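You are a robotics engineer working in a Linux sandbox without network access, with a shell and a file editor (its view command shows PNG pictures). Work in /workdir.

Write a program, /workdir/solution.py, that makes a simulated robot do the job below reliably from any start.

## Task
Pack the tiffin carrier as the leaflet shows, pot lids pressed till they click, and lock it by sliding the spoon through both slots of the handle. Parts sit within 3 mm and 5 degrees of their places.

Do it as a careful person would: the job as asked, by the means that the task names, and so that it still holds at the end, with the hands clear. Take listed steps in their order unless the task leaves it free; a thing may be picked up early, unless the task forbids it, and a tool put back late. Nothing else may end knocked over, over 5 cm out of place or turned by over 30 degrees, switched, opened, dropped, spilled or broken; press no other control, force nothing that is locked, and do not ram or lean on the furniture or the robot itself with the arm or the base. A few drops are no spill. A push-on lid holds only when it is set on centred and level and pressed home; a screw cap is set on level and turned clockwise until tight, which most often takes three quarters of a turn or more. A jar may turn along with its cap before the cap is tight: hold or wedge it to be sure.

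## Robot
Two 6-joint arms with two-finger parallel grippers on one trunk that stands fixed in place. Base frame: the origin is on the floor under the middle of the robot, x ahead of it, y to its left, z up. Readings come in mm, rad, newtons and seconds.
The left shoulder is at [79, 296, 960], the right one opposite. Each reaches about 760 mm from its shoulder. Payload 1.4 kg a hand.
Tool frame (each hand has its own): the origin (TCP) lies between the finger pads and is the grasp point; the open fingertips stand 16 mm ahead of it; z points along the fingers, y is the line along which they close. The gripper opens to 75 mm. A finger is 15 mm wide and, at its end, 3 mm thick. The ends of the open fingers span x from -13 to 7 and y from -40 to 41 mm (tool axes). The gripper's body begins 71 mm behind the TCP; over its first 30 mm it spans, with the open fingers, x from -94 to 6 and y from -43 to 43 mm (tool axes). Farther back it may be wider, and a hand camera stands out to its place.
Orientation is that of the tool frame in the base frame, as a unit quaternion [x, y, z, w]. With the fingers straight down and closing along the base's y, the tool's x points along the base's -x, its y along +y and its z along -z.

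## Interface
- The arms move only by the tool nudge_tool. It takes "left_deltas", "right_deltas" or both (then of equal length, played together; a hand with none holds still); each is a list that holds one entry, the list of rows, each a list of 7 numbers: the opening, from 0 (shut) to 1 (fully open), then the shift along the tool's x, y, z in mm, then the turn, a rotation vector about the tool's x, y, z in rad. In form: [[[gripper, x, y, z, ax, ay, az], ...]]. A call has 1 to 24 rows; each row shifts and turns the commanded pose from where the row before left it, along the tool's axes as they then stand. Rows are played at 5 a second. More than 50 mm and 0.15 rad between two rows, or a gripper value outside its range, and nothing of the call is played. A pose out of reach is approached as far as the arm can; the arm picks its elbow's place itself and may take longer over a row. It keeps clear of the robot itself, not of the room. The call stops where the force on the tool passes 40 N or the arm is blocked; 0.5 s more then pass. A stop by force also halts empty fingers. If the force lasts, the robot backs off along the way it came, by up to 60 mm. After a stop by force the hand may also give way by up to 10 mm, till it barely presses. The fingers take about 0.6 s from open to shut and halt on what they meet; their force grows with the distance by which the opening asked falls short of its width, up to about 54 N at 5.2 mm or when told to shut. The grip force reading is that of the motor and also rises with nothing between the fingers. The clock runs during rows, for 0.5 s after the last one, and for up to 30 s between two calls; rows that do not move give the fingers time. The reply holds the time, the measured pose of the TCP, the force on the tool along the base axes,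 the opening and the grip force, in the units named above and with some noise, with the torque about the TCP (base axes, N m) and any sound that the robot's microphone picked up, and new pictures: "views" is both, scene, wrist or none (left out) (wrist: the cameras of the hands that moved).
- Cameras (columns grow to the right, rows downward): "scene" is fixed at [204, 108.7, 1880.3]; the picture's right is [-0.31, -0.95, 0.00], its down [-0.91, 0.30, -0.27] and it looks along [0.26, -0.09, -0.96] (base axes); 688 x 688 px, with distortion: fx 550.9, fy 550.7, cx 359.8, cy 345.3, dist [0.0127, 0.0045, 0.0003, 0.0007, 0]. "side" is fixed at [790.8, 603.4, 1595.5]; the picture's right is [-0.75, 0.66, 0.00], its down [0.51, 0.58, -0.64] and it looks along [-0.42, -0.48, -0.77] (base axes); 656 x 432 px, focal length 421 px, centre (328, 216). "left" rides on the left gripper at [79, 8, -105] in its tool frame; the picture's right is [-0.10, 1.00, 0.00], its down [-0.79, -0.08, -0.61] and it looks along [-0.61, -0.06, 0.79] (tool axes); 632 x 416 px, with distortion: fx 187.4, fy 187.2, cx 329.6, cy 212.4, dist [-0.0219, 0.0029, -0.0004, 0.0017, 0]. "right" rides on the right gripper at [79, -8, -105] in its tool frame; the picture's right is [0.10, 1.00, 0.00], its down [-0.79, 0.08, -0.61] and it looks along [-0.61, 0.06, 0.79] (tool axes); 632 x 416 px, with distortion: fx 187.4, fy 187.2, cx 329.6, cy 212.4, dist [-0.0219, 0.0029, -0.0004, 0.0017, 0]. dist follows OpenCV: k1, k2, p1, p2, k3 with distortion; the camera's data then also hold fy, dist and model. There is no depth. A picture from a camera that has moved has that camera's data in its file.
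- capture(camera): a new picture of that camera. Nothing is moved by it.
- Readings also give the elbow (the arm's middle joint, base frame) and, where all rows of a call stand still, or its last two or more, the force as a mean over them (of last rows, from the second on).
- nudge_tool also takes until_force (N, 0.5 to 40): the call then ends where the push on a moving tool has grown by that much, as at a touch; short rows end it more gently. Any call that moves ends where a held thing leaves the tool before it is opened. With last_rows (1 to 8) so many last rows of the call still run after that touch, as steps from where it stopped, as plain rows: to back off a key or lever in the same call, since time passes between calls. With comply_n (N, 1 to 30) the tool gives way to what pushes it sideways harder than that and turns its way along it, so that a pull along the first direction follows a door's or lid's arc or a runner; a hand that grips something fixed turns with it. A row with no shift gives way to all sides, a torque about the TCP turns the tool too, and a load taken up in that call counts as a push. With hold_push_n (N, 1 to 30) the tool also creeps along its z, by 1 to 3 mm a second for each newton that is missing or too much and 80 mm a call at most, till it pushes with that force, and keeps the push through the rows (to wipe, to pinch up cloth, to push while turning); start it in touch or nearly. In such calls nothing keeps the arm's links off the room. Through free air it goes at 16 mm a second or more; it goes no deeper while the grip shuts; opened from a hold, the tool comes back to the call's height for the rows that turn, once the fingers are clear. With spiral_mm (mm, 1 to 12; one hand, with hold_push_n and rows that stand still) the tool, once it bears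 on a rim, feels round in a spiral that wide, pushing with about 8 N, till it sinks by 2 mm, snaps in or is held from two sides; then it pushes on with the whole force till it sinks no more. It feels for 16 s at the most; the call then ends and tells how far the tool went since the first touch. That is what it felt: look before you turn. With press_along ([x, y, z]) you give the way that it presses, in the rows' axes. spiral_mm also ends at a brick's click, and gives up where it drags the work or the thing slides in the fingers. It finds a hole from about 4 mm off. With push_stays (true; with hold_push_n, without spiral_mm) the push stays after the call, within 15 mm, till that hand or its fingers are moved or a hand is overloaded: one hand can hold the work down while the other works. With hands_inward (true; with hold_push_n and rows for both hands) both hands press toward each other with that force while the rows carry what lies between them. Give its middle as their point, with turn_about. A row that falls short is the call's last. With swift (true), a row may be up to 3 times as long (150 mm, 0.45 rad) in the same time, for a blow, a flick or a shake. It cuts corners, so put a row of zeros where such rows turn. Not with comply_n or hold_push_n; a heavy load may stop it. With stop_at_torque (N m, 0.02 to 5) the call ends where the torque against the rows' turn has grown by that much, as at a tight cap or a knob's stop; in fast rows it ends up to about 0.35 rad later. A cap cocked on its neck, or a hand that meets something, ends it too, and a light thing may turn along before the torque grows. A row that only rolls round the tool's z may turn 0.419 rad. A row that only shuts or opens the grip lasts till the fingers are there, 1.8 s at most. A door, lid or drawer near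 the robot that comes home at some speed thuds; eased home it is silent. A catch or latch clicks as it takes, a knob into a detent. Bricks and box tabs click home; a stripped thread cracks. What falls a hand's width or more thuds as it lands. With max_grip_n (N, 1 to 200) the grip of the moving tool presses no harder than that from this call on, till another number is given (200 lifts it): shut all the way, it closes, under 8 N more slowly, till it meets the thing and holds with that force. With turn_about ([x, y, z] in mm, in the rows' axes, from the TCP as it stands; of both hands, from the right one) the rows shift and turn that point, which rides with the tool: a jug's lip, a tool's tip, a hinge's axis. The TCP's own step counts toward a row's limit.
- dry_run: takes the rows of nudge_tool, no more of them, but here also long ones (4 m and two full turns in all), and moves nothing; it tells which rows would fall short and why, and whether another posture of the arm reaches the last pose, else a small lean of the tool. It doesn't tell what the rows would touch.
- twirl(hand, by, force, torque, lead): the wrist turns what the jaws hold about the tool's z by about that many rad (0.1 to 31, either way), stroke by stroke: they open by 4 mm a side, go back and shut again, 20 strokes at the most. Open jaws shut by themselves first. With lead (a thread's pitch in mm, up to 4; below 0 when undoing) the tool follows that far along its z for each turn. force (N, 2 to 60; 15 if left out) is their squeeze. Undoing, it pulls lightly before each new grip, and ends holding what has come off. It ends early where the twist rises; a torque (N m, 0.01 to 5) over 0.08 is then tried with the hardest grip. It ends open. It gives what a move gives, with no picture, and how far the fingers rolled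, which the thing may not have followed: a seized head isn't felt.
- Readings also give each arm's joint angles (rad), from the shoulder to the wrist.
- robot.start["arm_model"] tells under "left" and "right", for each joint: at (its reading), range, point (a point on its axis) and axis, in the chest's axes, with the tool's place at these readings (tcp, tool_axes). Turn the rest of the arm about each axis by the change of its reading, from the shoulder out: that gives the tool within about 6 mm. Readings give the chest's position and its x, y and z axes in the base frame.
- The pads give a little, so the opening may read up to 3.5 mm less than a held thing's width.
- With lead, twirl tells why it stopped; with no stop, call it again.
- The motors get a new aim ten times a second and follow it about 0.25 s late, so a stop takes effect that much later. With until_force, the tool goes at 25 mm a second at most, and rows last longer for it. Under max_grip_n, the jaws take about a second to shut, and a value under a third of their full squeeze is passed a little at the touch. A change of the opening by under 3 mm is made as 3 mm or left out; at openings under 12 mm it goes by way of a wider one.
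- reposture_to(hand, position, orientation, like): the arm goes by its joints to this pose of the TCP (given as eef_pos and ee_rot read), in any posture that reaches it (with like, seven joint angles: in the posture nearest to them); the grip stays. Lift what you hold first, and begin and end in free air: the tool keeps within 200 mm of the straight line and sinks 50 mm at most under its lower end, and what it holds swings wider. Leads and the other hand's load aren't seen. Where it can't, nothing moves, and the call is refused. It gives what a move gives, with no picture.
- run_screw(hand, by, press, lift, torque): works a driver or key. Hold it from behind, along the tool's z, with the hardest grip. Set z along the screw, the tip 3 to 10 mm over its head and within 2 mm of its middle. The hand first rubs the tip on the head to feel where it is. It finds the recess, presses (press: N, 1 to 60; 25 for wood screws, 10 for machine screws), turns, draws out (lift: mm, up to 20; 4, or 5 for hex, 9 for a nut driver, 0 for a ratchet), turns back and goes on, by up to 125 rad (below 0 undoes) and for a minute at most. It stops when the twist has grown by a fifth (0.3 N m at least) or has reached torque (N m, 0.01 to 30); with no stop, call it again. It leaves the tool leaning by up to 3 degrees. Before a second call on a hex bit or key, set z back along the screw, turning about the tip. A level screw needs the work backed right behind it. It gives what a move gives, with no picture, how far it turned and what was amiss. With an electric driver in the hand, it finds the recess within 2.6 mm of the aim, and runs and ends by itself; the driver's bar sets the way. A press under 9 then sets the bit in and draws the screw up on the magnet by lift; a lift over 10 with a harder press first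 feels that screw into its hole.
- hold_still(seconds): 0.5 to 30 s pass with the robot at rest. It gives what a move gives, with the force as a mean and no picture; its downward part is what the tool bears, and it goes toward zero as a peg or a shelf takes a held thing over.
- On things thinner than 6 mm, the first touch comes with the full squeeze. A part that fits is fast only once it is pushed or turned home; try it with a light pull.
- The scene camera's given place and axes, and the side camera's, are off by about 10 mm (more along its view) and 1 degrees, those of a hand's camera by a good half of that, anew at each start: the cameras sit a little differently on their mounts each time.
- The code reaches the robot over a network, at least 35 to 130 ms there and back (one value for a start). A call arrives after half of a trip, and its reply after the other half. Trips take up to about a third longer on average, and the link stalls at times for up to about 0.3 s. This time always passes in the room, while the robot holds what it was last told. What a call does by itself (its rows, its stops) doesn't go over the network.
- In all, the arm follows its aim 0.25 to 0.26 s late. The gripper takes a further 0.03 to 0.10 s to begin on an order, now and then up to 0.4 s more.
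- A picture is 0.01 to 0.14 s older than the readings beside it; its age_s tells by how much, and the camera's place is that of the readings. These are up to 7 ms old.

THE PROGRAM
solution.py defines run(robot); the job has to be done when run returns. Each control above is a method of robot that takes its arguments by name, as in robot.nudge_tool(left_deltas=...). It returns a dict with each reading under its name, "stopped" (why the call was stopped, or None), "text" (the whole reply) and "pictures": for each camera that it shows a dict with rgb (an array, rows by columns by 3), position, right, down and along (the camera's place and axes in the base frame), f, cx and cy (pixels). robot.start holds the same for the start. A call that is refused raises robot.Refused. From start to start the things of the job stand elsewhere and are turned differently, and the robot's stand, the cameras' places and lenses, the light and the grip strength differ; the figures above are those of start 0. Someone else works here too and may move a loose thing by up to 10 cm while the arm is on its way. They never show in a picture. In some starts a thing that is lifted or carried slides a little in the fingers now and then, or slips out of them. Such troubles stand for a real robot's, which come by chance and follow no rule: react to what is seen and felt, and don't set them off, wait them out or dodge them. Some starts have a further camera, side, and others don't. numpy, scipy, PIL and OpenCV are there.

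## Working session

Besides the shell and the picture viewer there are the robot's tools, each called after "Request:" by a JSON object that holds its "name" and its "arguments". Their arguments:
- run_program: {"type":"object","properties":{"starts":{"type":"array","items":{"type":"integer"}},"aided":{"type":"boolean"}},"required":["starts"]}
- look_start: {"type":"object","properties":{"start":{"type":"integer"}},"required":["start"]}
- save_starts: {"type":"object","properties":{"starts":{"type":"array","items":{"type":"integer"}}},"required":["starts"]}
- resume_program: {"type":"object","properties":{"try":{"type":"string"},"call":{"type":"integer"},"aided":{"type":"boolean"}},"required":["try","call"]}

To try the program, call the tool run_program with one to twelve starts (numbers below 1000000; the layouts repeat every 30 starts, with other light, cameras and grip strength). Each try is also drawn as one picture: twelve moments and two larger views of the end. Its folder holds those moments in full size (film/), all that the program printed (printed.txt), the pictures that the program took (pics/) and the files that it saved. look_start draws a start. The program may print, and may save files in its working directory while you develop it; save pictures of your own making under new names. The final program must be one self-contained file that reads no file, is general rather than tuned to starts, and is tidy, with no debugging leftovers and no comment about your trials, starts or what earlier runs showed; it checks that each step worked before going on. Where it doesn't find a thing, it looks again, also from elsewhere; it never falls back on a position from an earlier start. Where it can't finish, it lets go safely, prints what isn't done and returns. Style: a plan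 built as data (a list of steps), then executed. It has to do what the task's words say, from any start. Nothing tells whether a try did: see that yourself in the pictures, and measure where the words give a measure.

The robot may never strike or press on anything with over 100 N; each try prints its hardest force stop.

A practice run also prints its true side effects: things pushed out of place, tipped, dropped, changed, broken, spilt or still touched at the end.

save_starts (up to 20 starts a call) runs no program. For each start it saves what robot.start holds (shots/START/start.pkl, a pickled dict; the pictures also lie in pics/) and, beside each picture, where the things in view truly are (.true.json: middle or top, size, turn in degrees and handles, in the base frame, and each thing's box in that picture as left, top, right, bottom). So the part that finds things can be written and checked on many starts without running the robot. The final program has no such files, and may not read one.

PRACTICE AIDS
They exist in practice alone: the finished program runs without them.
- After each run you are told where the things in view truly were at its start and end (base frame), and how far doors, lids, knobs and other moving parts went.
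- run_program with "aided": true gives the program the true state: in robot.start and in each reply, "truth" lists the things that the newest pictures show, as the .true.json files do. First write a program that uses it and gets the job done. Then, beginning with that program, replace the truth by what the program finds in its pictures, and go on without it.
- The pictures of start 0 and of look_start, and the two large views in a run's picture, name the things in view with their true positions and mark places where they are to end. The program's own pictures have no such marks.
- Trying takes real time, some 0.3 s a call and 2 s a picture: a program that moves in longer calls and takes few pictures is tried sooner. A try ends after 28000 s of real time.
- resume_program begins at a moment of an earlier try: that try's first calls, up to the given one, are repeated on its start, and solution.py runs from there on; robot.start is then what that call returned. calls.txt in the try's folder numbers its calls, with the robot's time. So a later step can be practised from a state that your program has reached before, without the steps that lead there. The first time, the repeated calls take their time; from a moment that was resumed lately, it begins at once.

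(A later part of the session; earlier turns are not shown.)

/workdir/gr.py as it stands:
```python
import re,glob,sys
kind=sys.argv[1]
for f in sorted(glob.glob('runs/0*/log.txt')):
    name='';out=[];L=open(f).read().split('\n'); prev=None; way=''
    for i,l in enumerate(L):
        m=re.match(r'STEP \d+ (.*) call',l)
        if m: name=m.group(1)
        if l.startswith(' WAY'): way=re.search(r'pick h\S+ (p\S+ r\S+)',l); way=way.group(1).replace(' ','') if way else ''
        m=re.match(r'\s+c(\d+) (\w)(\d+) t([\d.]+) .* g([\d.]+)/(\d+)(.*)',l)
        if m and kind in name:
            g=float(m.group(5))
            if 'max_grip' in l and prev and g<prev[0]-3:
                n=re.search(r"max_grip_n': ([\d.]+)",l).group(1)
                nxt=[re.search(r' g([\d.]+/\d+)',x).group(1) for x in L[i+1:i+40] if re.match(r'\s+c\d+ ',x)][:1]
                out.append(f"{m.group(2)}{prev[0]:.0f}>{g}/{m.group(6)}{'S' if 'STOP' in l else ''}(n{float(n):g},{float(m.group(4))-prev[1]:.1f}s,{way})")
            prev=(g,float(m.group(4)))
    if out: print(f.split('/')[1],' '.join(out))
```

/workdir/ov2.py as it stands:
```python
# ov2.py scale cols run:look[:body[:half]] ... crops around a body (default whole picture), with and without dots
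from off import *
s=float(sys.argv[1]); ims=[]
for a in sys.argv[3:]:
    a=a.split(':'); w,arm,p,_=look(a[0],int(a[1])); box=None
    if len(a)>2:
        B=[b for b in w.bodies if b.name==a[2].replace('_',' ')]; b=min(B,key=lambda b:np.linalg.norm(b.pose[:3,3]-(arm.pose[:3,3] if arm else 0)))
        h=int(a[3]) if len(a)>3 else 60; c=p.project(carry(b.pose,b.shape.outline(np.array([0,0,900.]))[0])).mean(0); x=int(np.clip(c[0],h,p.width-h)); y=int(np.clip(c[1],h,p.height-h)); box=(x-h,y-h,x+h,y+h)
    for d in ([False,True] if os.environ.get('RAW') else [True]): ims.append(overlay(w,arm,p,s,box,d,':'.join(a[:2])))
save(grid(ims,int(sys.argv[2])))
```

```bash
cd /workdir; python3 gr.py laddoo | tail -14 | cut -c1-330; sed -n '/^def handle_shape/,/^def leaflet_shape/p' src/s2*.py; sed -n '/^class Shape/,$p' src/s1*.py; grep -n "def nip" -B12 -A8 src/s2*.py src/s8*.py | head -60; RAW=1 python3 ov2.py 1.6 2 034_start120:175 034_start120:182 034_start120:179
```

```text
030_start103 r49>36.3/4(n3,2.0s,p40r-5) r49>36.9/4(n3,2.0s,p45r-5) r49>36.3/6(n3,2.8s,p35r-0) r50>36.9/2(n3,2.0s,p35r-0)
030_start63 r49>36.6/6(n3,2.1s,p45r-10) r49>36.6/6(n3,2.0s,p50r-10) r49>36.9/2(n3,2.0s,p45r0) r49>37.5/3(n3,1.9s,p40r-0)
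030_start90 r49>36.4/4(n3,2.0s,p40r-5) r49>37.7/2(n3,2.0s,p45r-10) r49>36.9/6(n3,2.0s,p45r5) r49>37.4/6(n3,2.5s,p35r5)
030_start92 r49>36.3/4(n3,2.1s,p40r-5) r50>36.6/2(n3,2.1s,p10r-0) r50>35.4/7(n3,2.9s,p10r0) r50>36.9/3(n3,2.0s,p25r-0) r49>36.6/6(n3,2.6s,p30r0)
030_start93 r49>37.1/4(n3,1.8s,p45r-5) r49>37.4/2(n3,1.8s,p45r-10) r49>37.4/4(n3,1.7s,p45r0) r49>37.8/2(n3,1.8s,p40r0)
030_start95 r49>36.7/6(n3,2.7s,p40r5) r49>35.6/9(n3,1.9s,p0r-5) r49>36.7/4(n3,2.1s,p30r-0) r49>37.1/3(n3,2.0s,p30r0)
030_start98 r49>37.1/2(n3,1.8s,p40r-5) r49>37.4/2(n3,1.9s,p10r-10) r49>37.1/3(n3,2.1s,p35r-0) r49>37.7/3(n3,2.1s,p35r-0)
034_start120 r49>36.4/4(n3,1.8s,p40r-5) r50>35.9/12(n3,1.7s,p50r-10) r49>36.6/6(n3,1.8s,p45r0) r49>36.7/7(n3,1.9s,p40r-0)
034_start121 r49>36.4/4(n3,1.8s,p40r-5) r49>36.9/4(n3,1.9s,p45r-10) r49>37.2/6(n3,1.9s,p40r-0) r49>36.9/4(n3,1.8s,p35r-0)
034_start122 r48>36.8/6(n3,1.9s,p40r-5) r48>37.2/3(n3,1.8s,p10r0) r49>37.0/4(n3,1.8s,p25r-0) r49>36.8/5(n3,1.8s,p30r-0)
034_start123 r48>36.5/6(n3,1.8s,p45r-5) r48>36.8/6(n3,1.7s,p50r-10) r49>37.0/6(n3,2.4s,p45r-0) r49>37.2/6(n3,1.8s,p40r-0)
034_start133 r49>36.3/4(n3,1.8s,p40r-5) r49>37.0/4(n3,1.8s,p40r-10) r49>36.7/4(n3,1.8s,p35r0) r49>36.5/5(n3,1.8s,p35r-0)
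034_start142 r49>36.4/4(n3,1.7s,p40r-5) r49>36.7/2(n3,1.8s,p0r-5) r49>37.2/6(n3,2.3s,p30r-0) r49>36.9/4(n3,1.8s,p30r-0)
034_start145 r49>36.8/6(n3,1.8s,p45r-10) r49>36.4/4(n3,1.8s,p40r-10) r49>37.1/7(n3,2.3s,p40r-0) r49>36.8/4(n3,1.8s,p35r-0)
def handle_shape():
    shape = Shape(15, headings(6, 180), HALF_TURNS)
    shape.rod((0, -37, 70.3), (0, 37, 70.3), 8.85)
    shape.tube(0, 8.5, -38, 38, shift(z=70.3) @ ALONG_Y)
    for side in HALF_TURNS:
        shape.circle(side @ shift(0, 38, 70.3) @ ALONG_Y, 8.85)
        shape.rectangle(side @ shift(0, 69.3, 42.8), 17.3, 5.6)
        shape.rectangle(side @ shift(0, 74.8, 13.7) @ ALONG_Y, 8.1, 4.2)
        for x, y in product((-17.3, 17.3), (63.7, 74.9)):
            shape.path(carry(side, [(x, y, 1), (x, y, 42)]))
        shape.box((-17.3, 63.7, 0), (17.3, 74.9, 42.8), side)
        shape.box((-2.5, 38, 68), (2.5, 66, 73), side)
        shape.box((-2.5, 64, 43), (2.5, 71, 70), side)
    shape.paint("black", [(0, y, 78.8) for y in range(-32, 33, 8)], ring(1, 70.3) * [19, 58, 1])
    return shape


def spoon_shape():
    """Its origin lies under the middle of the shank, with the bowl toward -y."""
    shape = Shape(10, headings(3) @ shift(z=15.7))
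    half = np.array([[5, -61, 2.5], [5, 101.5, 2.5], [0.5, 113.5, 2.5]])
    shape.path(np.r_[half, half[::-1] * [-1, 1, 1]])
    shape.circle(shift(0, -88.2, 4), 25.5, stretch=17 / 25.5)
    shape.box((-5.1, -64, 0), (5.1, 104, 2.5))
    shape.box((-2, 104, 0), (2, 113, 2.5))
    for y in -80, -96:
        shape.tube(0, 16, -4, 3.5, shift(y=y))
    shape.paint("steel", [(0, y, 3.6) for y in range(-100, 100, 8)], ring(1, 2.5) * [25, 130, 1])
    return shape


def leaflet_shape():
class Shape:
    """The edges and colours by which a thing shows in pictures, and the solids that it fills.

    No other thing on the table can come within `radius` of its origin. `rests` are the poses in which it
    is sought there, `turns` leave it as it is, and `shown` tells which of its six motions can be seen.
    `slack` tells how readily it shifts between the fingers, and `gripped` is the shape that it has there.
    Its first `plain` points are a rim that other things have too. All its edges are stretched by `scale`.
    """

    SPACING = 2.5

    def __init__(self, radius=0.0, rests=STILL, turns=STILL, shown=(1, 1, 1, 1, 1, 1), slack=1.0):
        self.radius, self.rests, self.turns, self.shown, self.slack = radius, rests, turns, np.array(shown), slack
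        self.points = np.zeros((0, 3))
        self.spans = np.zeros((0, 3))
        self.rods = []
        self.globes = []
        self.solids = []
        self.plain, self.colour, self.scale, self.gripped = 0, None, np.ones(3), self
        self.spots = self.around = np.zeros((0, 3))

    def path(self, corners, closed=False, spacing=SPACING):
        corners = np.asarray(corners, float)
        if closed:
            corners = np.r_[corners, corners[:1]]
        for a, b in zip(corners[:-1], corners[1:]):
            count = max(1, round(np.linalg.norm(b - a) / spacing))
            self.points = np.r_[self.points, a + np.outer((np.arange(count) + 0.5) / count, b - a)]
            self.spans = np.r_[self.spans, np.tile((b - a) / count, (count, 1))]

    def circle(self, frame, radius, stretch=1.0):
        count = max(16, round(2 * np.pi * radius / self.SPACING))
        angle = (np.arange(count) + 0.5) * 2 * np.pi / count
        cos, sin, scale = np.cos(angle), np.sin(angle), [radius * stretch, radius, 0]
        self.points = np.r_[self.points, carry(frame, np.c_[cos, sin, cos] * scale)]
        self.spans = np.r_[self.spans, np.c_[-sin, cos, cos] * scale * 2 * np.pi / count @ frame[:3, :3].T]

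    def rectangle(self, frame, half_x, half_y, spacing=SPACING):
        corners = np.array([[-1, -1, 0], [1, -1, 0], [1, 1, 0], [-1, 1, 0]]) * [half_x, half_y, 0]
        self.path(carry(frame, corners), closed=True, spacing=spacing)

    def rod(self, a, b, radius):
        self.rods.append((np.array(a, float), np.array(b, float), radius))

    def box(self, low, high, frame=np.eye(4)):
        low, high = np.array(low, float), np.array(high, float)
        self.solids.append(Solid(frame @ pose((low + high) / 2), False, np.abs(high - low) / 2))

    def tube(self, inner, outer, low, high, frame=np.eye(4), padding=0.0):
        size = np.array([inner, outer, (high - low) / 2])
        self.solids.append(Solid(frame @ shift(z=(low + high) / 2), True, size, padding))

    def paint(self, colour, spots, around=()):
        """The thing has this colour at the spots, and what lies around it has not."""
        self.colour, self.spots, self.around = colour, np.array(spots, float), np.array(around, float).reshape(-1, 3)

    def outline(self, eye):
        """Edge points and the stretch of edge that each stands for, as seen from a place."""
        eye, points, spans = eye / self.scale, [self.points], [self.spans]
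        for a, b, radius in self.rods:
            axis = unit(b - a)
            out = eye - a - axis * ((eye - a) @ axis)
            if np.linalg.norm(out) < 1.05 * radius:
                continue
            cos = radius / np.linalg.norm(out)
            count = max(1, round(np.linalg.norm(b - a) / self.SPACING))
            middle = a + np.outer((np.arange(count) + 0.5) / count, b - a)
            for sin in np.sqrt(1 - cos ** 2) * np.array([-1, 1]):
                points.append(middle + radius * (cos * unit(out) + sin * np.cross(axis, unit(out))))
                spans.append(np.tile((b - a) / count, (count, 1)))
        for centre, radius in self.globes:
            out = unit(eye - centre)
            cos = min(0.9, radius / np.linalg.norm(eye - centre))
            sin = np.sqrt(1 - cos ** 2)
            u = unit(np.cross(out, [0.31, 0.83, 0.02]))
            v = np.cross(out, u)
            angle = np.arange(48)[:, None] * np.pi / 24
            rim = centre + radius * (cos * out + sin * (np.cos(angle) * u + np.sin(angle) * v))
            points.append(rim[rim[:, 2] > 0])
            spans.append(radius * sin * np.pi / 24 * (np.cos(angle) * v - np.sin(angle) * u)[rim[:, 2] > 0])
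        return np.concatenate(points) * self.scale, np.concatenate(spans) * self.scale


def ring(radius, z, count=12):
    angle = (np.arange(count) + 0.5) * 2 * np.pi / count
    return np.c_[radius * np.cos(angle), radius * np.sin(angle), np.full(count, z)]


src/s2_parts.py-213-        shape.path((edge + [0, gap / 2, 0]) * [1, -sign * side, 1], spacing=2)
src/s2_parts.py-214-    return shape
src/s2_parts.py-215-
src/s2_parts.py-216-
src/s2_parts.py-217-def pinch(depth, pitch):
src/s2_parts.py-218-    """The tool's pose when its pads reach that deep below a level edge along x, centred on the origin."""
src/s2_parts.py-219-    cos, sin = np.cos(np.radians(pitch)), np.sin(np.radians(pitch))
src/s2_parts.py-220-    front = FINGER[0, 0] - (depth + min(sin, 0) * 10) / cos
src/s2_parts.py-221-    span = (26.8 - 0.92 * front) / (cos + 0.92 * sin)
src/s2_parts.py-222-    return pointing(0, pitch) @ shift(span / 2 * cos - FINGER_FRONT, 0, -front - span / 2 * sin)
src/s2_parts.py-223-
src/s2_parts.py-224-
src/s2_parts.py:225:def nip(x, z, pitch):
src/s2_parts.py-226-    """The tool's pose when the spot (x, z) of its pads lies beside the origin."""
src/s2_parts.py-227-    return pointing(0, pitch) @ shift(-x, 0, -z)
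src/s2_parts.py-228-
src/s2_parts.py-229-
```

View /workdir/v/m0.png

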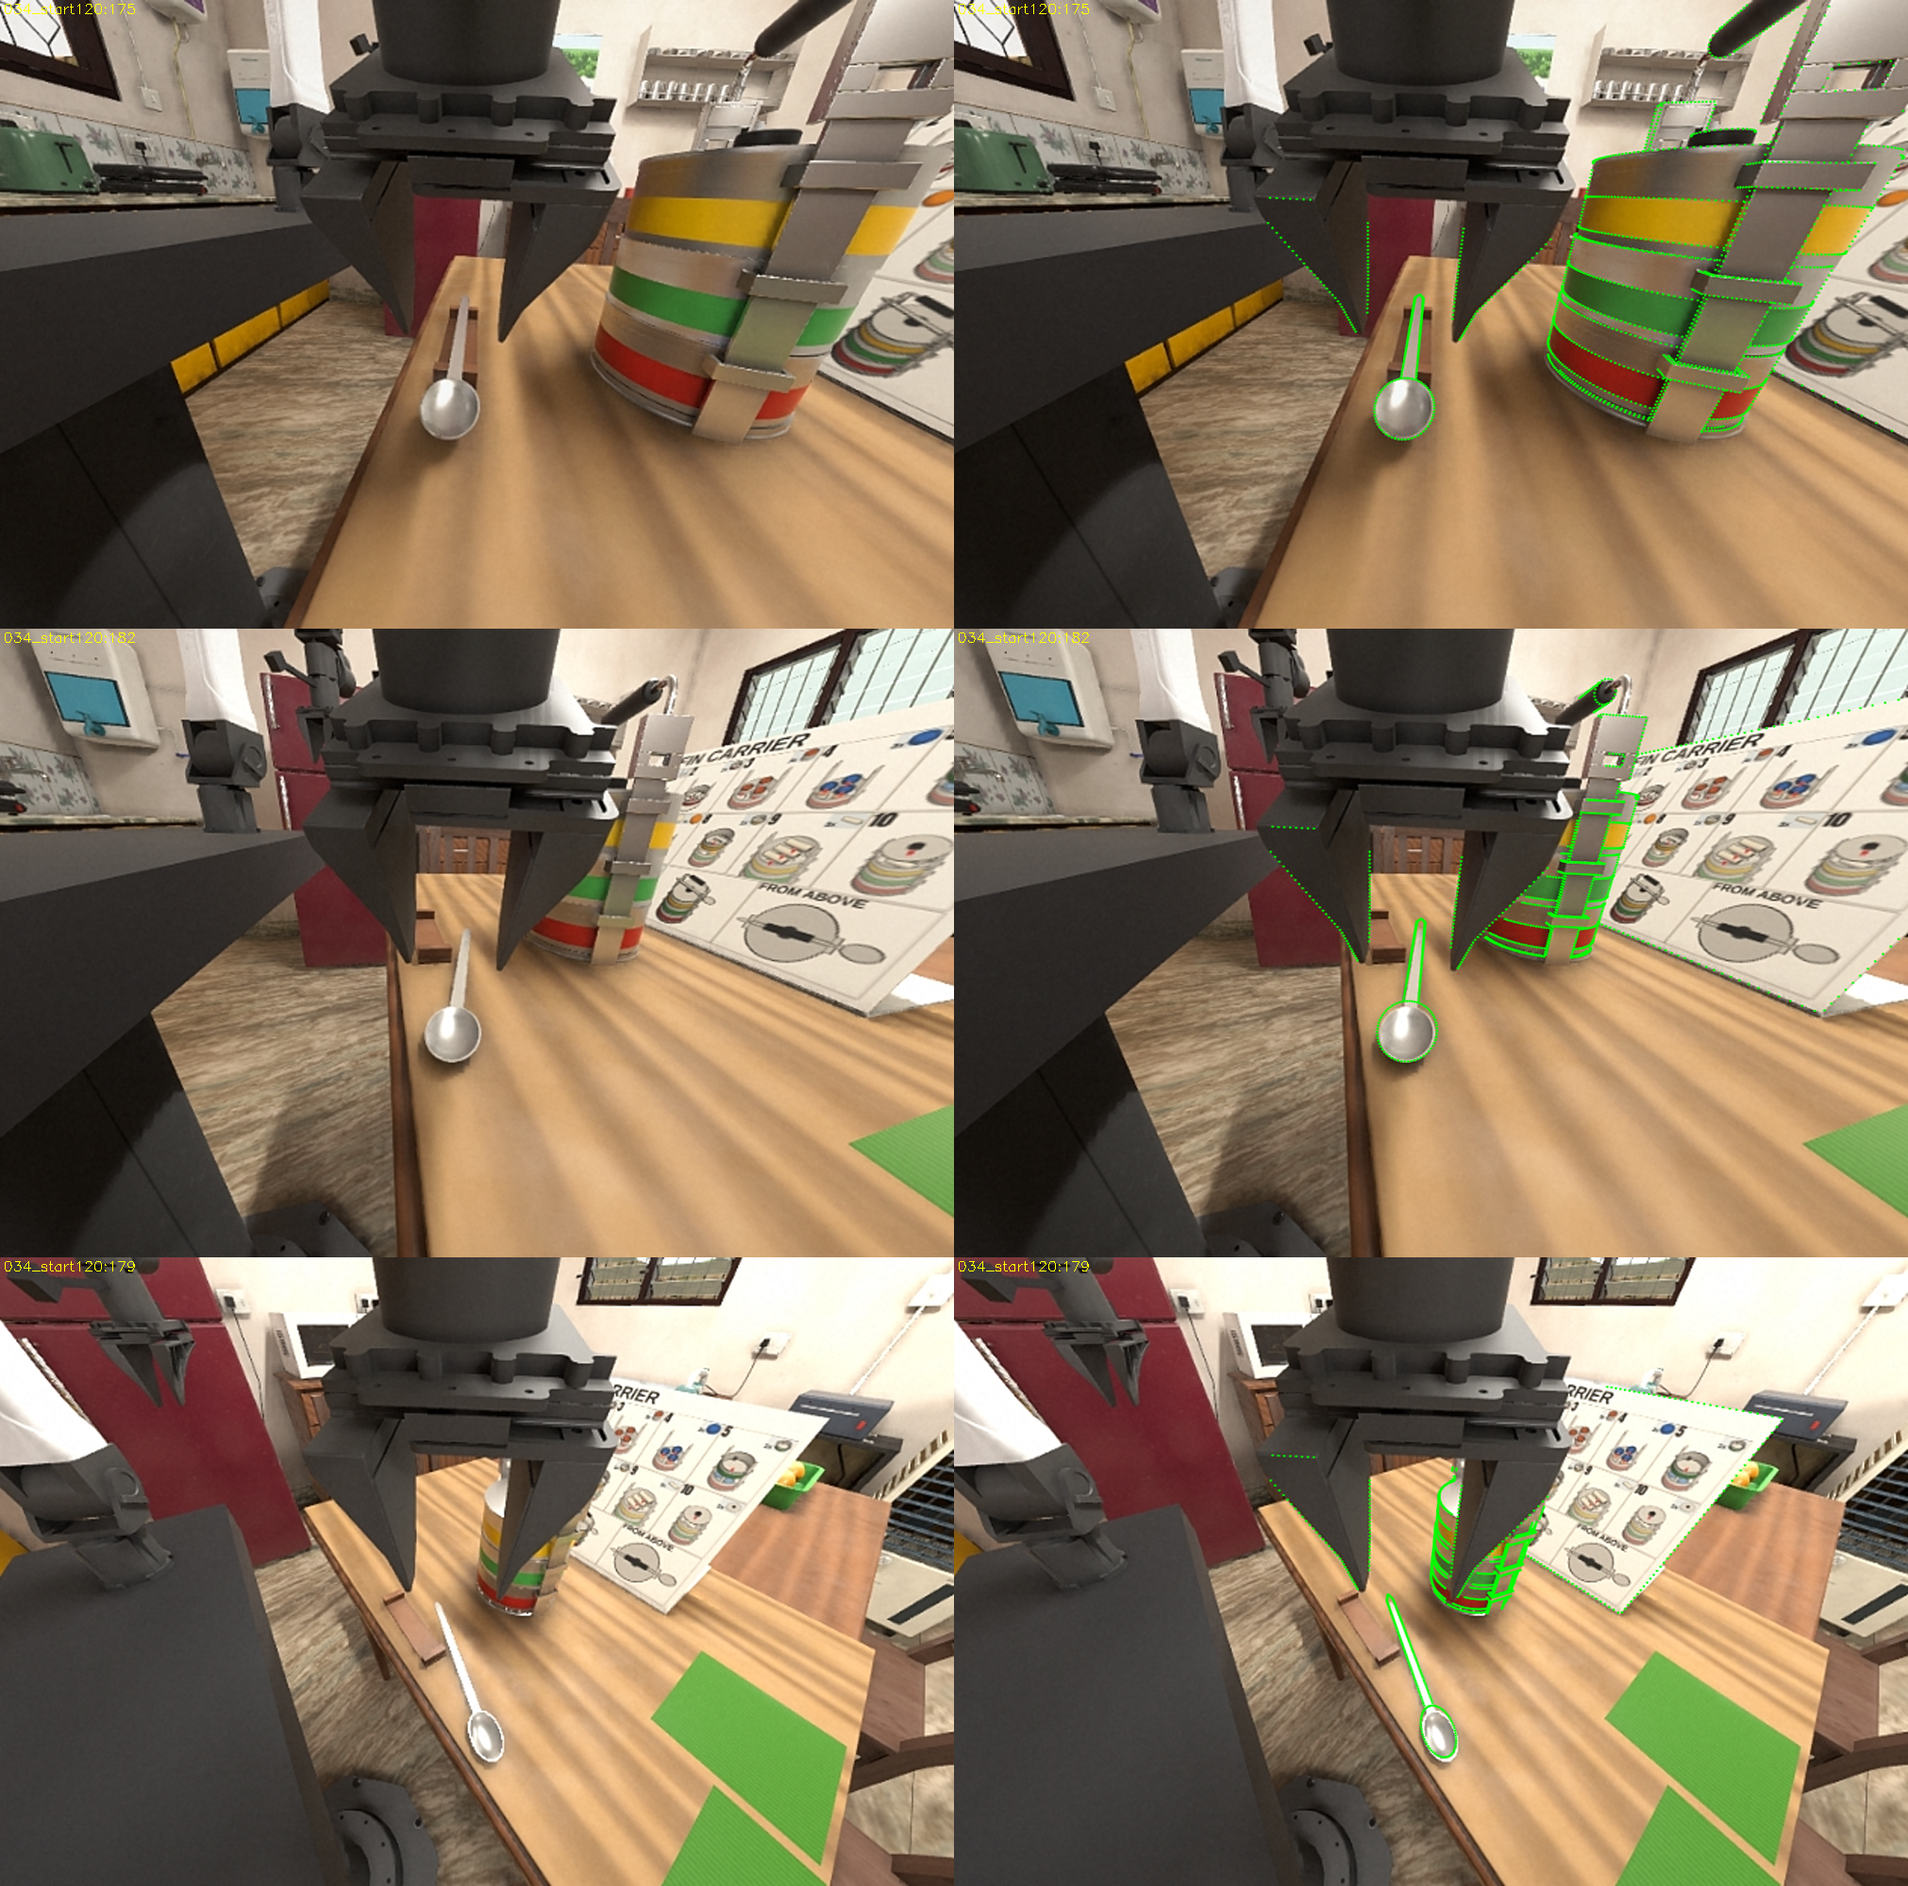

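```bash
cd /workdir; for r in runs/02[6-9]* runs/030* runs/034*; do [ -f $r/log.txt ] && { n=$(grep -c "^STEP" $r/log.txt); s=$(grep -E "^!!|^FAILED" $r/log.txt | sed -E 's/the (left|right) arm was stopped: stopped in row [0-9]+ \((left|right) hand\): //; s/; the commanded.*//' | grep -v "roll: the fingers missed" | cut -c1-70 | tr '\n' ';'); echo "$(basename $r) $n $s"; }; done | cut -c1-420
```

```text
026_start30 1 
026_start31 23 !! divider: the divider does not go in;!! roll: the held thing left the tool;!! roll: the held thing left the tool;!! roll: the roll is not where it was;!! roll: the held thing left the tool;!! roll: the roll is not where it was;!! roll: the roll is not where it was;!! roll: the roll is not where it was;!! roll: the roll is not where it was;FAILED 19 roll;
026_start32 1 !! frame: the left arm finds no clear way;!! frame: the left arm finds no clear way;!! frame: the left arm finds no clear way;!! frame: the left arm finds no clear way;!! AttributeError: 'NoneType' object has no attribute 'get';
026_start33 20 !! pot lid: the pot lid does not go in;!! roll: the roll does not go in;!! roll: the held thing left the tool;!! roll: the held thing left the tool;!! roll: the held thing left the tool;FAILED 17 roll;!! roll: the held thing left the tool;!! roll: the fingers came down on the roll;!! roll: the fingers came down on the roll;!! roll: the force on the tool passed its limit at 40 N (the readings ;!! <run_p
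026_start34 11 !! pot lid: the pot lid does not go in;!! pot lid: something is in the way of the right hand;!! pot lid: the frame is not where it was;!! pot lid: the fingers came down on the pot lid;FAILED 7 pot lid;!! pot lid: the pot lid is not where it was;!! pot lid: the pot lid is not where it was;!! pot lid: the pot lid is out of reach;!! pot lid: the pot lid is out of reach;FAILED 8 pot lid;!! green tin: the g
026_start35 23 !! yellow tin: the yellow tin is 4.2 mm and 0.8 degrees off its place;!! roll: the held thing left the tool;!! roll: the held thing left the tool;FAILED 18 roll;!! roll: the roll is not where it was;FAILED 19 roll;
026_start37 23 !! roll: the held thing left the tool;!! roll: the held thing left the tool;!! roll: the held thing left the tool;!! roll: the roll is not where it was;!! roll: the roll is not where it was;FAILED 18 roll;!! roll: the roll is not where it was;!! roll: the roll is not where it was;!! roll: the roll is not where it was;FAILED 19 roll;
026_start39 1 
026_start43 23 !! yellow tin: the yellow tin is 4.8 mm and 2.5 degrees off its place;!! roll: the held thing left the tool;!! roll: the roll is not where it was;FAILED 17 roll;!! spoon: the spoon is out of reach;!! spoon: the spoon is out of reach;!! spoon: the spoon is out of reach;!! spoon: the spoon is out of reach;FAILED 22 spoon;
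026_start52 23 !! pot: the held thing left the tool;
028_start32 23 !! divider: the held thing left the tool;
028_start33 23 !! carrier lid: the fingers missed the carrier lid;!! roll: the fingers came down on the roll;
028_start34 23 
028_start38 1 
028_start46 23 
028_start55 1 
028_start59 1 
029_start55 23 !! pot: the fingers came down on the pot;!! pot lid: the pot lid does not go in;
029_start60 14 !! pot lid: the pot lid is not where it was;!! divider: something is in the way of the right hand;!! divider: the frame has been moved;!! divider: the frame is not where it was;!! divider: the held thing left the tool;FAILED 11 divider;!! orange laddoo: the frame is not where it was;!! orange laddoo: the orange laddoo is out of reach;!! orange laddoo: the orange laddoo is out of reach;!! orange laddoo:
029_start61 13 !! pot: the left arm finds no clear way;!! pot: the left arm finds no clear way;!! pot: the left arm finds no clear way;!! pot: the left arm was stopped: left hand out of reach, approached a;FAILED 3 pot;!! pot lid: the pot lid does not go in;!! pot lid: the pot lid does not go in;!! pot lid: the pot lid does not go in;!! pot lid: the pot lid does not go in;FAILED 6 pot lid;!! <run_path>.Abort: too man
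029_start63 23 !! handle: the held thing left the tool;
029_start65 23 !! yellow tin: the yellow tin is not where it was;
029_start68 23 !! white laddoo: the frame is not where it was;!! white laddoo: the frame is not where it was;!! yellow tin: the carrier lid has been moved;!! spoon: the spoon is out of reach;!! spoon: the spoon is out of reach;!! spoon: the spoon is out of reach;!! spoon: the spoon is out of reach;FAILED 22 spoon;
029_start73 23 !! carrier lid: the fingers missed the carrier lid;!! green tin: the green tin is not where it was;
029_start78 23 !! carrier lid: the fingers missed the carrier lid;!! orange laddoo: the held thing left the tool;
029_start82 23 !! spoon: the spoon is not where it was;!! spoon: the frame is not where it was;
029_start89 23 
030_start103 23 
030_start112 1 
030_start61 1 
030_start63 23 !! carrier lid: the held thing left the tool;
030_start90 23 !! pot: the fingers missed the pot;
030_start91 1 
030_start92 23 !! orange laddoo: the held thing left the tool;!! roll: the held thing left the tool;FAILED 19 roll;!! carrier lid: the held thing left the tool;!! spoon: the spoon is out of reach;!! spoon: the spoon is out of reach;!! spoon: the spoon is out of reach;!! spoon: the spoon is out of reach;FAILED 22 spoon;
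030_start93 23 !! carrier lid: the fingers missed the carrier lid;!! roll: the roll is not where it was;FAILED 17 roll;!! roll: the roll is not where it was;!! roll: the roll is not where it was;FAILED 18 roll;
030_start94 1 
030_start95 23 !! spoon: the spoon does not go in;
030_start98 23 !! roll: the roll is not where it was;
030_start99 1 
034_start120 23 !! red tin: the red tin is not where it was;!! pot: the held thing left the tool;!! spoon: the held thing left the tool;!! spoon: the frame is not where it was;!! spoon: the fingers missed the spoon;!! spoon: the fingers missed the spoon;FAILED 22 spoon;
034_start121 23 
034_start122 23 
034_start123 23 FAILED 18 roll;
034_start133 23 !! carrier lid: the fingers missed the carrier lid;
034_start142 23 !! pot: the frame has been moved;!! white laddoo: the white laddoo is not where it was;
034_start145 23 
```

```bash
cd /workdir; cat src/s5*.py; cat rt.py
```

```text
# ---------------------------------------------------------------- where things truly are

def doubt(across, up, tilt, yaw):
    """Standard deviations of a pose, from mm and degrees."""
    return np.r_[across, across, up, np.radians([tilt, tilt, yaw])]


class Belief:
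    """The joint uncertainty of all estimated poses (a Kalman filter's covariance)."""

    def __init__(self):
        self.covariance = np.zeros((0, 0))
        self.nodes = []

    def enter(self, node, sizes):
        start = len(self.covariance)
        self.covariance = np.pad(self.covariance, (0, len(sizes)))
        self.nodes.append(node)
        node.slot = slice(start, start + len(sizes))
        self.loosen(node, np.diag(sizes))

    def loosen(self, node, motions, keep=1.0):
        """Keeps that share of a node's error and adds a fresh one, made of the motions in a matrix's columns."""
        self.covariance[node.slot] *= keep
        self.covariance[:, node.slot] *= keep
        self.covariance[node.slot, node.slot] += motions @ motions.T

    def correct(self, change):
        for node in self.nodes:
            node.correct(change[node.slot])

    def snapshot(self):
        return self.covariance.copy(), [dict(vars(node)) for node in self.nodes]

    def restore(self, snapshot):
        self.covariance = snapshot[0].copy()
        for node, fields in zip(self.nodes, snapshot[1]):
            vars(node).update(fields)

    def jacobian(self, node):
        """How a node twists in the world with each of the estimated numbers."""
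        result = np.zeros((6, len(self.covariance)))
        while node is not None:
            result[:, node.slot] = node.twists()
            node = node.parent
        return result


class Node:
    """A frame whose pose in its parent is estimated."""

    def __init__(self, belief, parent, local, sizes):
        self.parent, self.local = parent, local
        belief.enter(self, sizes)

    @property
    def pose(self):
        return self.local if self.parent is None else self.parent.pose @ self.local

    def twists(self):
        return adjoint(self.pose)

    def correct(self, change):
        self.local = self.local @ from_vector(change)

    def rides_on(self, other):
        return self is other or (self.parent is not None and self.parent.rides_on(other))


class Flange(Node):
    """Where an arm's tool stands, going by its reading and by the errors learned of that arm."""

    def __init__(self, belief, linkage, reading):
        self.linkage, self.errors = linkage, np.zeros(len(linkage.ERROR_SIZES))
        super().__init__(belief, None, reading, linkage.ERROR_SIZES)
        self.read(reading)

    def read(self, reading):
        self.reading, self.modes = reading, self.linkage.error_modes(reading)
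        self.correct(0)

    def offset(self, modes):
        centre = pose(self.linkage.wrist)
        return centre @ from_vector(modes @ self.errors) @ inverse(centre)

    def correct(self, change):
        self.errors = self.errors + change
        self.local = self.reading @ self.offset(self.modes)

    def twists(self):
        return adjoint(self.reading @ pose(self.linkage.wrist)) @ self.modes

    def reading_for(self, target):
        """The reading at which the tool truly stands at the target."""
        reading = target @ inverse(self.offset(self.modes))
        for _ in range(2):
            reading = target @ inverse(self.offset(self.linkage.error_modes(reading)))
        return reading


class Body(Node):
    """A node with a shape. After a look, `seen` is the length of its edges in view, `support` how well they fit."""

    def __init__(self, belief, name, shape, parent=None):
        super().__init__(belief, parent, np.eye(4), np.zeros(6))
        self.belief, self.name, self.own_shape = belief, name, shape
        self.seen, self.support, self.colour = 0.0, 0.0, None

    @property
    def in_hand(self):
        return self.parent is not None and not isinstance(self.parent, Body)

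    @property
    def shape(self):
        return self.own_shape.gripped if self.in_hand else self.own_shape

    def loosen(self, sizes, keep=1.0):
        self.belief.loosen(self, np.diag(sizes * self.shape.shown), keep)

    def may_have_moved(self, factor):
        """Allows for what can happen to the body between two looks, times a factor."""
        if self.parent is None:
            self.loosen(min(factor, max(3, self.shape.radius / 5)) * doubt(1.5, 0.1, 0.1, 0.8))
        elif not self.in_hand:
            self.loosen(factor * doubt(0.3, 0.1, 0.1, 0.2))
        elif self.shape.globes:
            self.belief.loosen(self, factor * self.shape.slack * adjoint(inverse(self.local))[:, :3] * [0.7, 0.2, 0.7])
        else:
            in_the_jaws = adjoint(inverse(self.local)) * np.r_[1, 0.4, 1, np.radians([1, 2, 1])]
            self.belief.loosen(self, factor * self.shape.slack * self.shape.shown[:, None] * in_the_jaws)

    def settle(self, parent, frame, sizes):
        """Takes the body to be at that pose in the world, and to ride on the parent from now on."""
        self.parent, self.local = parent, frame if parent is None else inverse(parent.pose) @ frame
        self.loosen(sizes, keep=0)

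    def shows_well(self):
        return self.seen > 40 and self.support > 0.28 and (self.colour is None or self.colour > 0.35)

    def is_missing(self):
        """Whether the last picture had a good view of a loose body's place and showed nothing of it there."""
        in_view = self.parent is None and self.shape.radius > 0 and self.seen > max(110, 4 * self.shape.radius)
        return in_view and self.support < 0.15 and (self.colour is None or self.colour < 0.3)

    def solids(self):
        frame = self.pose
        return [solid.placed(frame) for solid in self.shape.solids]


class Sighting:
    """Brings the belief into line with the edges in one picture."""

    EDGE_WEIGHT = 0.35
    LEAST_SUPPORT = 0.22

    def __init__(self, belief, picture, camera, bodies, fingers=None):
        self.belief, self.picture, self.camera = belief, picture, camera
        self.bodies, self.fingers = bodies + [fingers] * (fingers is not None), fingers
        self.change = np.zeros(len(belief.covariance))
        self.random = np.random.default_rng(0)
        self.edges = {}

    def apply(self, change):
        self.belief.correct(change)
        self.change += change
        self.picture.pose = self.camera.pose

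    def pick_edges(self):
        """Keeps, of each body, the edge points that the camera can see."""
        self.picture.pose = self.camera.pose
        eye = self.picture.pose[:3, 3]
        solids = [solid for body in self.bodies for solid in body.solids()]
        outlines = [body.shape.outline(carry(inverse(body.pose), eye)) for body in self.bodies]
        owner = np.concatenate([np.full(len(points), k) for k, (points, _) in enumerate(outlines)])
        points = np.concatenate([carry(body.pose, points) for body, (points, _) in zip(self.bodies, outlines)])
        shown = self.picture.shows(points) | np.array([body is self.fingers for body in self.bodies])[owner]
        shown[shown] = ~hidden_by(solids, eye, points[shown])
        self.edges = {body: (points[shown[owner == k]], spans[shown[owner == k]])
                      for k, (body, (points, spans)) in enumerate(zip(self.bodies, outlines))
                      if shown[owner == k].sum() >= 6}
        return solids

    def linearise(self, body):
        """Pixels, normals and weights of a body's edge points, their flow, and the twist that drives it."""
        points, spans = self.edges[body]
        frame = body.pose
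        points = carry(frame, points)
        flow = self.picture.flow(points)
        tangents = np.einsum("nij,nj->ni", flow[..., :3], spans @ frame[:3, :3].T)
        weights = np.minimum(np.linalg.norm(tangents, axis=1) / 3, 1)
        twist = self.belief.jacobian(body) - self.belief.jacobian(self.camera)
        return self.picture.project(points), unit(tangents[:, ::-1] * [1, -1]), weights, flow, twist

    def search(self, bodies, covariance):
        """Tries many poses of the bodies within their doubt and moves to the best. Returns the doubt left."""
        parts = [self.linearise(body) for body in bodies if body in self.edges]
        if not parts:
            return covariance
        pixels, normals, weights = (np.concatenate([part[k] for part in parts]) for k in range(3))
        slopes = np.concatenate([flow @ twist for *_, flow, twist in parts])
        chosen = evenly(weights, 300)
        pixels, normals, slopes = pixels[chosen], normals[chosen], slopes[chosen]
        flat = slopes.reshape(2 * len(chosen), -1)
        values, vectors = np.linalg.eigh(covariance)
        root = vectors * np.sqrt(np.maximum(values, 0))
        _, sizes, ways = np.linalg.svd(flat @ root, full_matrices=False)
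        modes, sizes = root @ ways[:6].T, sizes[:6] / np.sqrt(len(chosen)) + 1e-6
        if sizes[0] < 0.7:
            return covariance
        moves, best, width = (flat @ modes).T, np.zeros((1, 6)), np.full(6, 1.4)
        for sigma in [s for s in (8, 4, 2) if s < sizes[0]] + [1, 1]:
            tries = best[self.random.integers(len(best), size=1500)] + self.random.normal(size=(1500, 6)) * width
            tries[:len(best)], tries[-1] = best, 0
            scores = self.picture.edge_score(pixels + (tries @ moves).reshape(len(tries), -1, 2), normals, sigma)
            merit = scores.mean(1) - dot(tries, tries) * 0.15 / (weights.sum() + 10)
            best, width = tries[np.argsort(-merit)[:20]], np.minimum(0.7, 0.5 * sigma / sizes)
        self.apply(modes @ best[0])
        return covariance - (modes * (sizes ** 2 / (sizes ** 2 + 0.1))) @ modes.T

    def refine(self, bodies, sigmas):
        """Draws the bodies' edges to the nearest ones in the picture. Returns the covariance after that."""
        prior = posterior = self.belief.covariance
        bodies = [body for body in bodies if body in self.edges]
        for sigma in sigmas if bodies else ():
            information, pull = np.zeros_like(prior), np.zeros(len(prior))
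            for body in bodies:
                pixels, normals, weights, flow, twist = self.linearise(body)
                offsets, clear = self.picture.edges_across(pixels, normals, int(2.5 * sigma + 1))
                near = clear * np.exp(-0.5 * (offsets / sigma) ** 2)
                total = near.sum(1)
                trust = weights * np.minimum(total, 1) * total / (total + 0.15)
                body.seen, body.support = 3 * weights.sum(), trust.sum() / weights.sum()
                slopes = np.einsum("ni,nij->nj", normals, flow)
                trusted = slopes.T * trust * self.EDGE_WEIGHT
                information += twist.T @ (trusted @ slopes) @ twist
                pull += twist.T @ (trusted @ (dot(near, offsets) / np.maximum(total, 1e-9)))
            posterior = np.linalg.solve(np.eye(len(prior)) + prior @ information, prior)
            self.apply(posterior @ (pull + information @ self.change) - self.change)
        return (posterior + posterior.T) / 2

    def judge_colours(self, solids):
        for body in self.bodies:
            spots = carry(body.pose, body.shape.spots)
            spots = spots[self.picture.shows(spots) & ~hidden_by(solids, self.picture.pose[:3, 3], spots)]
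            enough = len(spots) >= 3 and body.shape.colour != "steel"
            body.colour = self.picture.likeness(body.shape.colour, self.picture.project(spots)).mean() if enough else None

    def run(self, groups):
        """Each group of bodies is first searched for as one. Bodies that don't fit are left as they were."""
        for body in self.bodies:
            body.seen = body.support = 0.0
        left = self.belief.covariance
        self.pick_edges()
        for group in groups:
            left = self.search(group, left)
        self.pick_edges()
        for body in sorted(self.edges, key=lambda body: -len(self.edges[body][0])):
            left = self.search([body], left)
        self.refine(self.bodies, (1.3, 1.0))
        solids = self.pick_edges()
        self.refine(self.bodies, (0.9, 0.7, 0.7))
        self.judge_colours(solids)
        fitting = [body for body in self.edges if body.support > self.LEAST_SUPPORT]
        if fitting:
            self.belief.covariance = self.refine(fitting, (0.7, 0.7, 0.7))
        else:
            self.apply(-self.change.copy())


# rt.py run step look : state of the job at a step, with the world as it was after a look
from off import *
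G.f=sys.stdout; print=core._print
def at(run,n):
    d=rdir(run); z,data,truth=pickle.load(open(f'{d}/L{n:03d}.pkl','rb')); w,arm=pickle.loads(zlib.decompress(z)); p=Picture(data); p.pose=(arm.camera if arm else w.scene).pose; p.block_out(arm.hulls() if arm else [])
    core.DUMP=0; w.sight(p,arm); return w,arm
def why(w,arm,T,gap,without=None,load=None):
    own=gripper_balls(gap); 
    if load is not None: own=np.r_[own,load]
    P=np.r_[carry(T,own[:,:3]),arm.linkage.balls(T[None])[0,:,:3]]; r=np.r_[own[:,3],arm.linkage.balls(T[None])[0,:,3]]; out=[((P[:,2]-r-759).min(),'table',carry(inverse(T),P[(P[:,2]-r).argmin()]))]
    for b in w.bodies:
        if not b.rides_on(without):
            d=np.min([s.distance(P) for s in b.solids()],0)-r; out.append((d.min(),b.name,carry(inverse(T),P[d.argmin()])))
    return ' | '.join(f'{n} {d:.1f} {v(p,0)}' for d,n,p in sorted(out,key=lambda o:o[0])[:2])
def loadballs(arm): return arm.load and np.concatenate([s.placed(arm.load.local).balls() for s in arm.load.shape.solids])
```

```bash
cd /workdir; python3 lg.py 029_start82 22 22 | grep -E "WAY|!!|T\[" | head -8 | cut -c1-200; sed -n '/^def strain/,/^def /p' src/s8*.py; cat off.py | head -30; sed -n '/^def lid_shape/,/^def /p' src/s2*.py; grep -n "^FINGER" -A4 src/s2*.py
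```

```text
WAY spoon right cost 2.2 drop 0 from [287.8  25.  775.1] pick h90 p35 r0 put h87 p35 r0 grip [ -0.  -93.3   6.3]
c497 r4 [285.7 -71.1 835.1] lag [1.5 1.2 0.9] 0.4 F [0 0 -1] g32.4 T[273 26 829 y-90 t0]
!! spoon: the spoon is not where it was
c499 r1 [288.3 -72.5 835.3] lag [0.6 1.2 0.5] 0.6 F [-1 -0 0] g32.4 T[276 26 832 y-90 t1]
c500 r1 [289.1 -71.4 822.3] lag [0 0.1 -0.1] 0.3 F [-0 -1 1] g32.4 T[277 26 819 y-90 t1]
c501 r2 [288.2 -72.9 807.5] lag [0.1 1.0 0.3] 0.5 F [-1 0 1] g32.4 T[276 25 804 y-90 t1]
c502 r1 [287.4 -72.7 793.8] lag [0.6 1.5 0.2] 0.6 F [-2 -1 0] g32.4 T[276 25 790 y-90 t1]
c503 r1 [288.2 -71.4 780.3] lag [0.1 0.8 -0.2] 0.7 F [-0 0 2] g32.4 T[276 26 776 y-90 t1]
def strain(arm, paths, gap, solids, wanted, reserve=0.0):
    """How near each path, a row of the tool's poses, comes to the arm's limits, to obstacles and to a level view."""
    flat = paths.reshape((-1,) + paths.shape[-3:])
    room = np.full(len(flat), -1.0)
    likely = np.flatnonzero(arm.linkage.room(flat[:, 0]) > -25)
    room[likely] = arm.room(flat[likely]).min(1) - reserve
    cost, reached = np.full(len(flat), np.inf), np.flatnonzero(room > 1.5)
    if len(reached):
        clear = clearance(arm, flat[reached].reshape(-1, 4, 4), gap, solids).reshape(len(reached), -1).min(1)
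        slope = flat[reached, 0, 2, :3] @ unit(arm.camera.local[:3, 3])
        cost[reached] = 10 * np.exp(-room[reached] / 4) + 10 * np.exp(-np.maximum(clear, -4) / wanted) + 4 * np.exp(-10 * slope)
    return cost.reshape(paths.shape[:-3])


def waypoints(arm, goal, count):
# offline access to the dumps: from off import *
import sys,types,glob,io
core=types.ModuleType('core'); sys.modules['core']=core
exec(open('/workdir/core.py').read()+open('/workdir/hooks.py').read().replace("\nwrap(","\n0 and wrap("),core.__dict__)
from core import *
def grid(ims,cols):
    h=max(i.shape[0] for i in ims);w=max(i.shape[1] for i in ims); M=np.zeros((h*-(-len(ims)//cols),w*cols,3),np.uint8)
    for k,i in enumerate(ims): M[k//cols*h:k//cols*h+i.shape[0],k%cols*w:k%cols*w+i.shape[1]]=i
    return M
def save(im,n='v/m0.png'): cv2.imwrite(n,im[...,::-1])
def rdir(run): return sorted(glob.glob(f'/workdir/runs/{run}*'))[0]
def look(run,n,after=True):
    "world, arm, picture (with rgb), truth of look n"
    d=rdir(run); z,data,truth=pickle.load(open(f'{d}/L{n:03d}.pkl','rb')); w,arm=pickle.loads(zlib.decompress(z))
    p=Picture(data); p.rgb=np.asarray(data['rgb'])[...,:3]; p.pose=(arm.camera if arm else w.scene).pose; p.block_out(arm.hulls() if arm else [])
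    if after:
        C,B,A=pickle.load(open(f'{d}/P{n:03d}.pkl','rb'))
        if arm: arm.hand.local=inverse(arm.flange.pose)@A[0]; arm.camera.local=inverse(A[0])@C; arm.fingers.own_shape=gripper_shape(arm.gap,arm.sign)
        p.pose=C
        for b,(_,T,b.seen,b.support) in zip(w.bodies,B): b.parent=None; b.local=T
    return w,arm,p,truth
def overlay(w,arm,p,s=2,box=None,dots=True,label=''):
    x0,y0,x1,y1=box or (0,0,p.width,p.height)
    im=cv2.resize(np.ascontiguousarray(p.rgb[y0:y1,x0:x1]),None,fx=s,fy=s,interpolation=cv2.INTER_CUBIC)
    if dots:
        class C: pose=p.pose
        S=Sighting(w.belief,p,C,w.bodies,arm and arm.fingers); S.pick_edges()
        for b,(P,_) in S.edges.items():
            for u in (p.project(carry(b.pose,P))-[x0,y0]+.5)*s-.5: cv2.circle(im,(int(u[0]*16),int(u[1]*16)),10 if s<3 else 14,(0,255,0),-1,cv2.LINE_AA,4)
    if arm: im=np.ascontiguousarray(im[::-1,::-1])
def lid_shape():
    shape = Shape(50, np.r_[STILL, headings(30) @ shift(z=21) @ turn(X, 21)], **ROUND)
    shape.circle(shift(z=8.3), TIN_RADIUS)
    shape.plain = len(shape.points)
    shape.circle(shift(z=24), 14.2)
    shape.tube(0, TIN_RADIUS, 5.5, 8)
    shape.tube(0, 61, 0, 5.5)
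    shape.tube(0, 30, 8, 12.5)
    shape.tube(0, 14.2, 8, 24)
    shape.paint("steel", ring(45, 8), ring(76, 8))
    return shape


def handle_shape():
162:FINGER = np.array([[16, -3, 2.8], [14, -5, 3.1], [8, -11.7, 4.2], [0, -19.8, 5.5], [-10, -28.1, 7.2],
163-                   [-22, -38, 12], [-34, -51, 17], [-44, -68, 21], [-52, -94, 24.1], [-63, -94, 24.1]])
164:FINGER_FRONT = 7.0
165-PALM = np.array(list(product((-94, 8), (-46, 46), (-62, -88))), float)
166-MOTOR = np.array(list(product((-70, -15), (-29, 29), (-88, -130))), float)
167-CAMERA_BALLS = np.array([(x, 0, -120, 7) for x in range(-10, 81, 10)] + [(90, 0, -113, 27)], float)
168-EXTREMITIES = np.r_[CAMERA_BALLS[-1:], [(-84, -35, -75, 14), (-84, 35, -75, 14), (0, 0, 0, 25)]]
```

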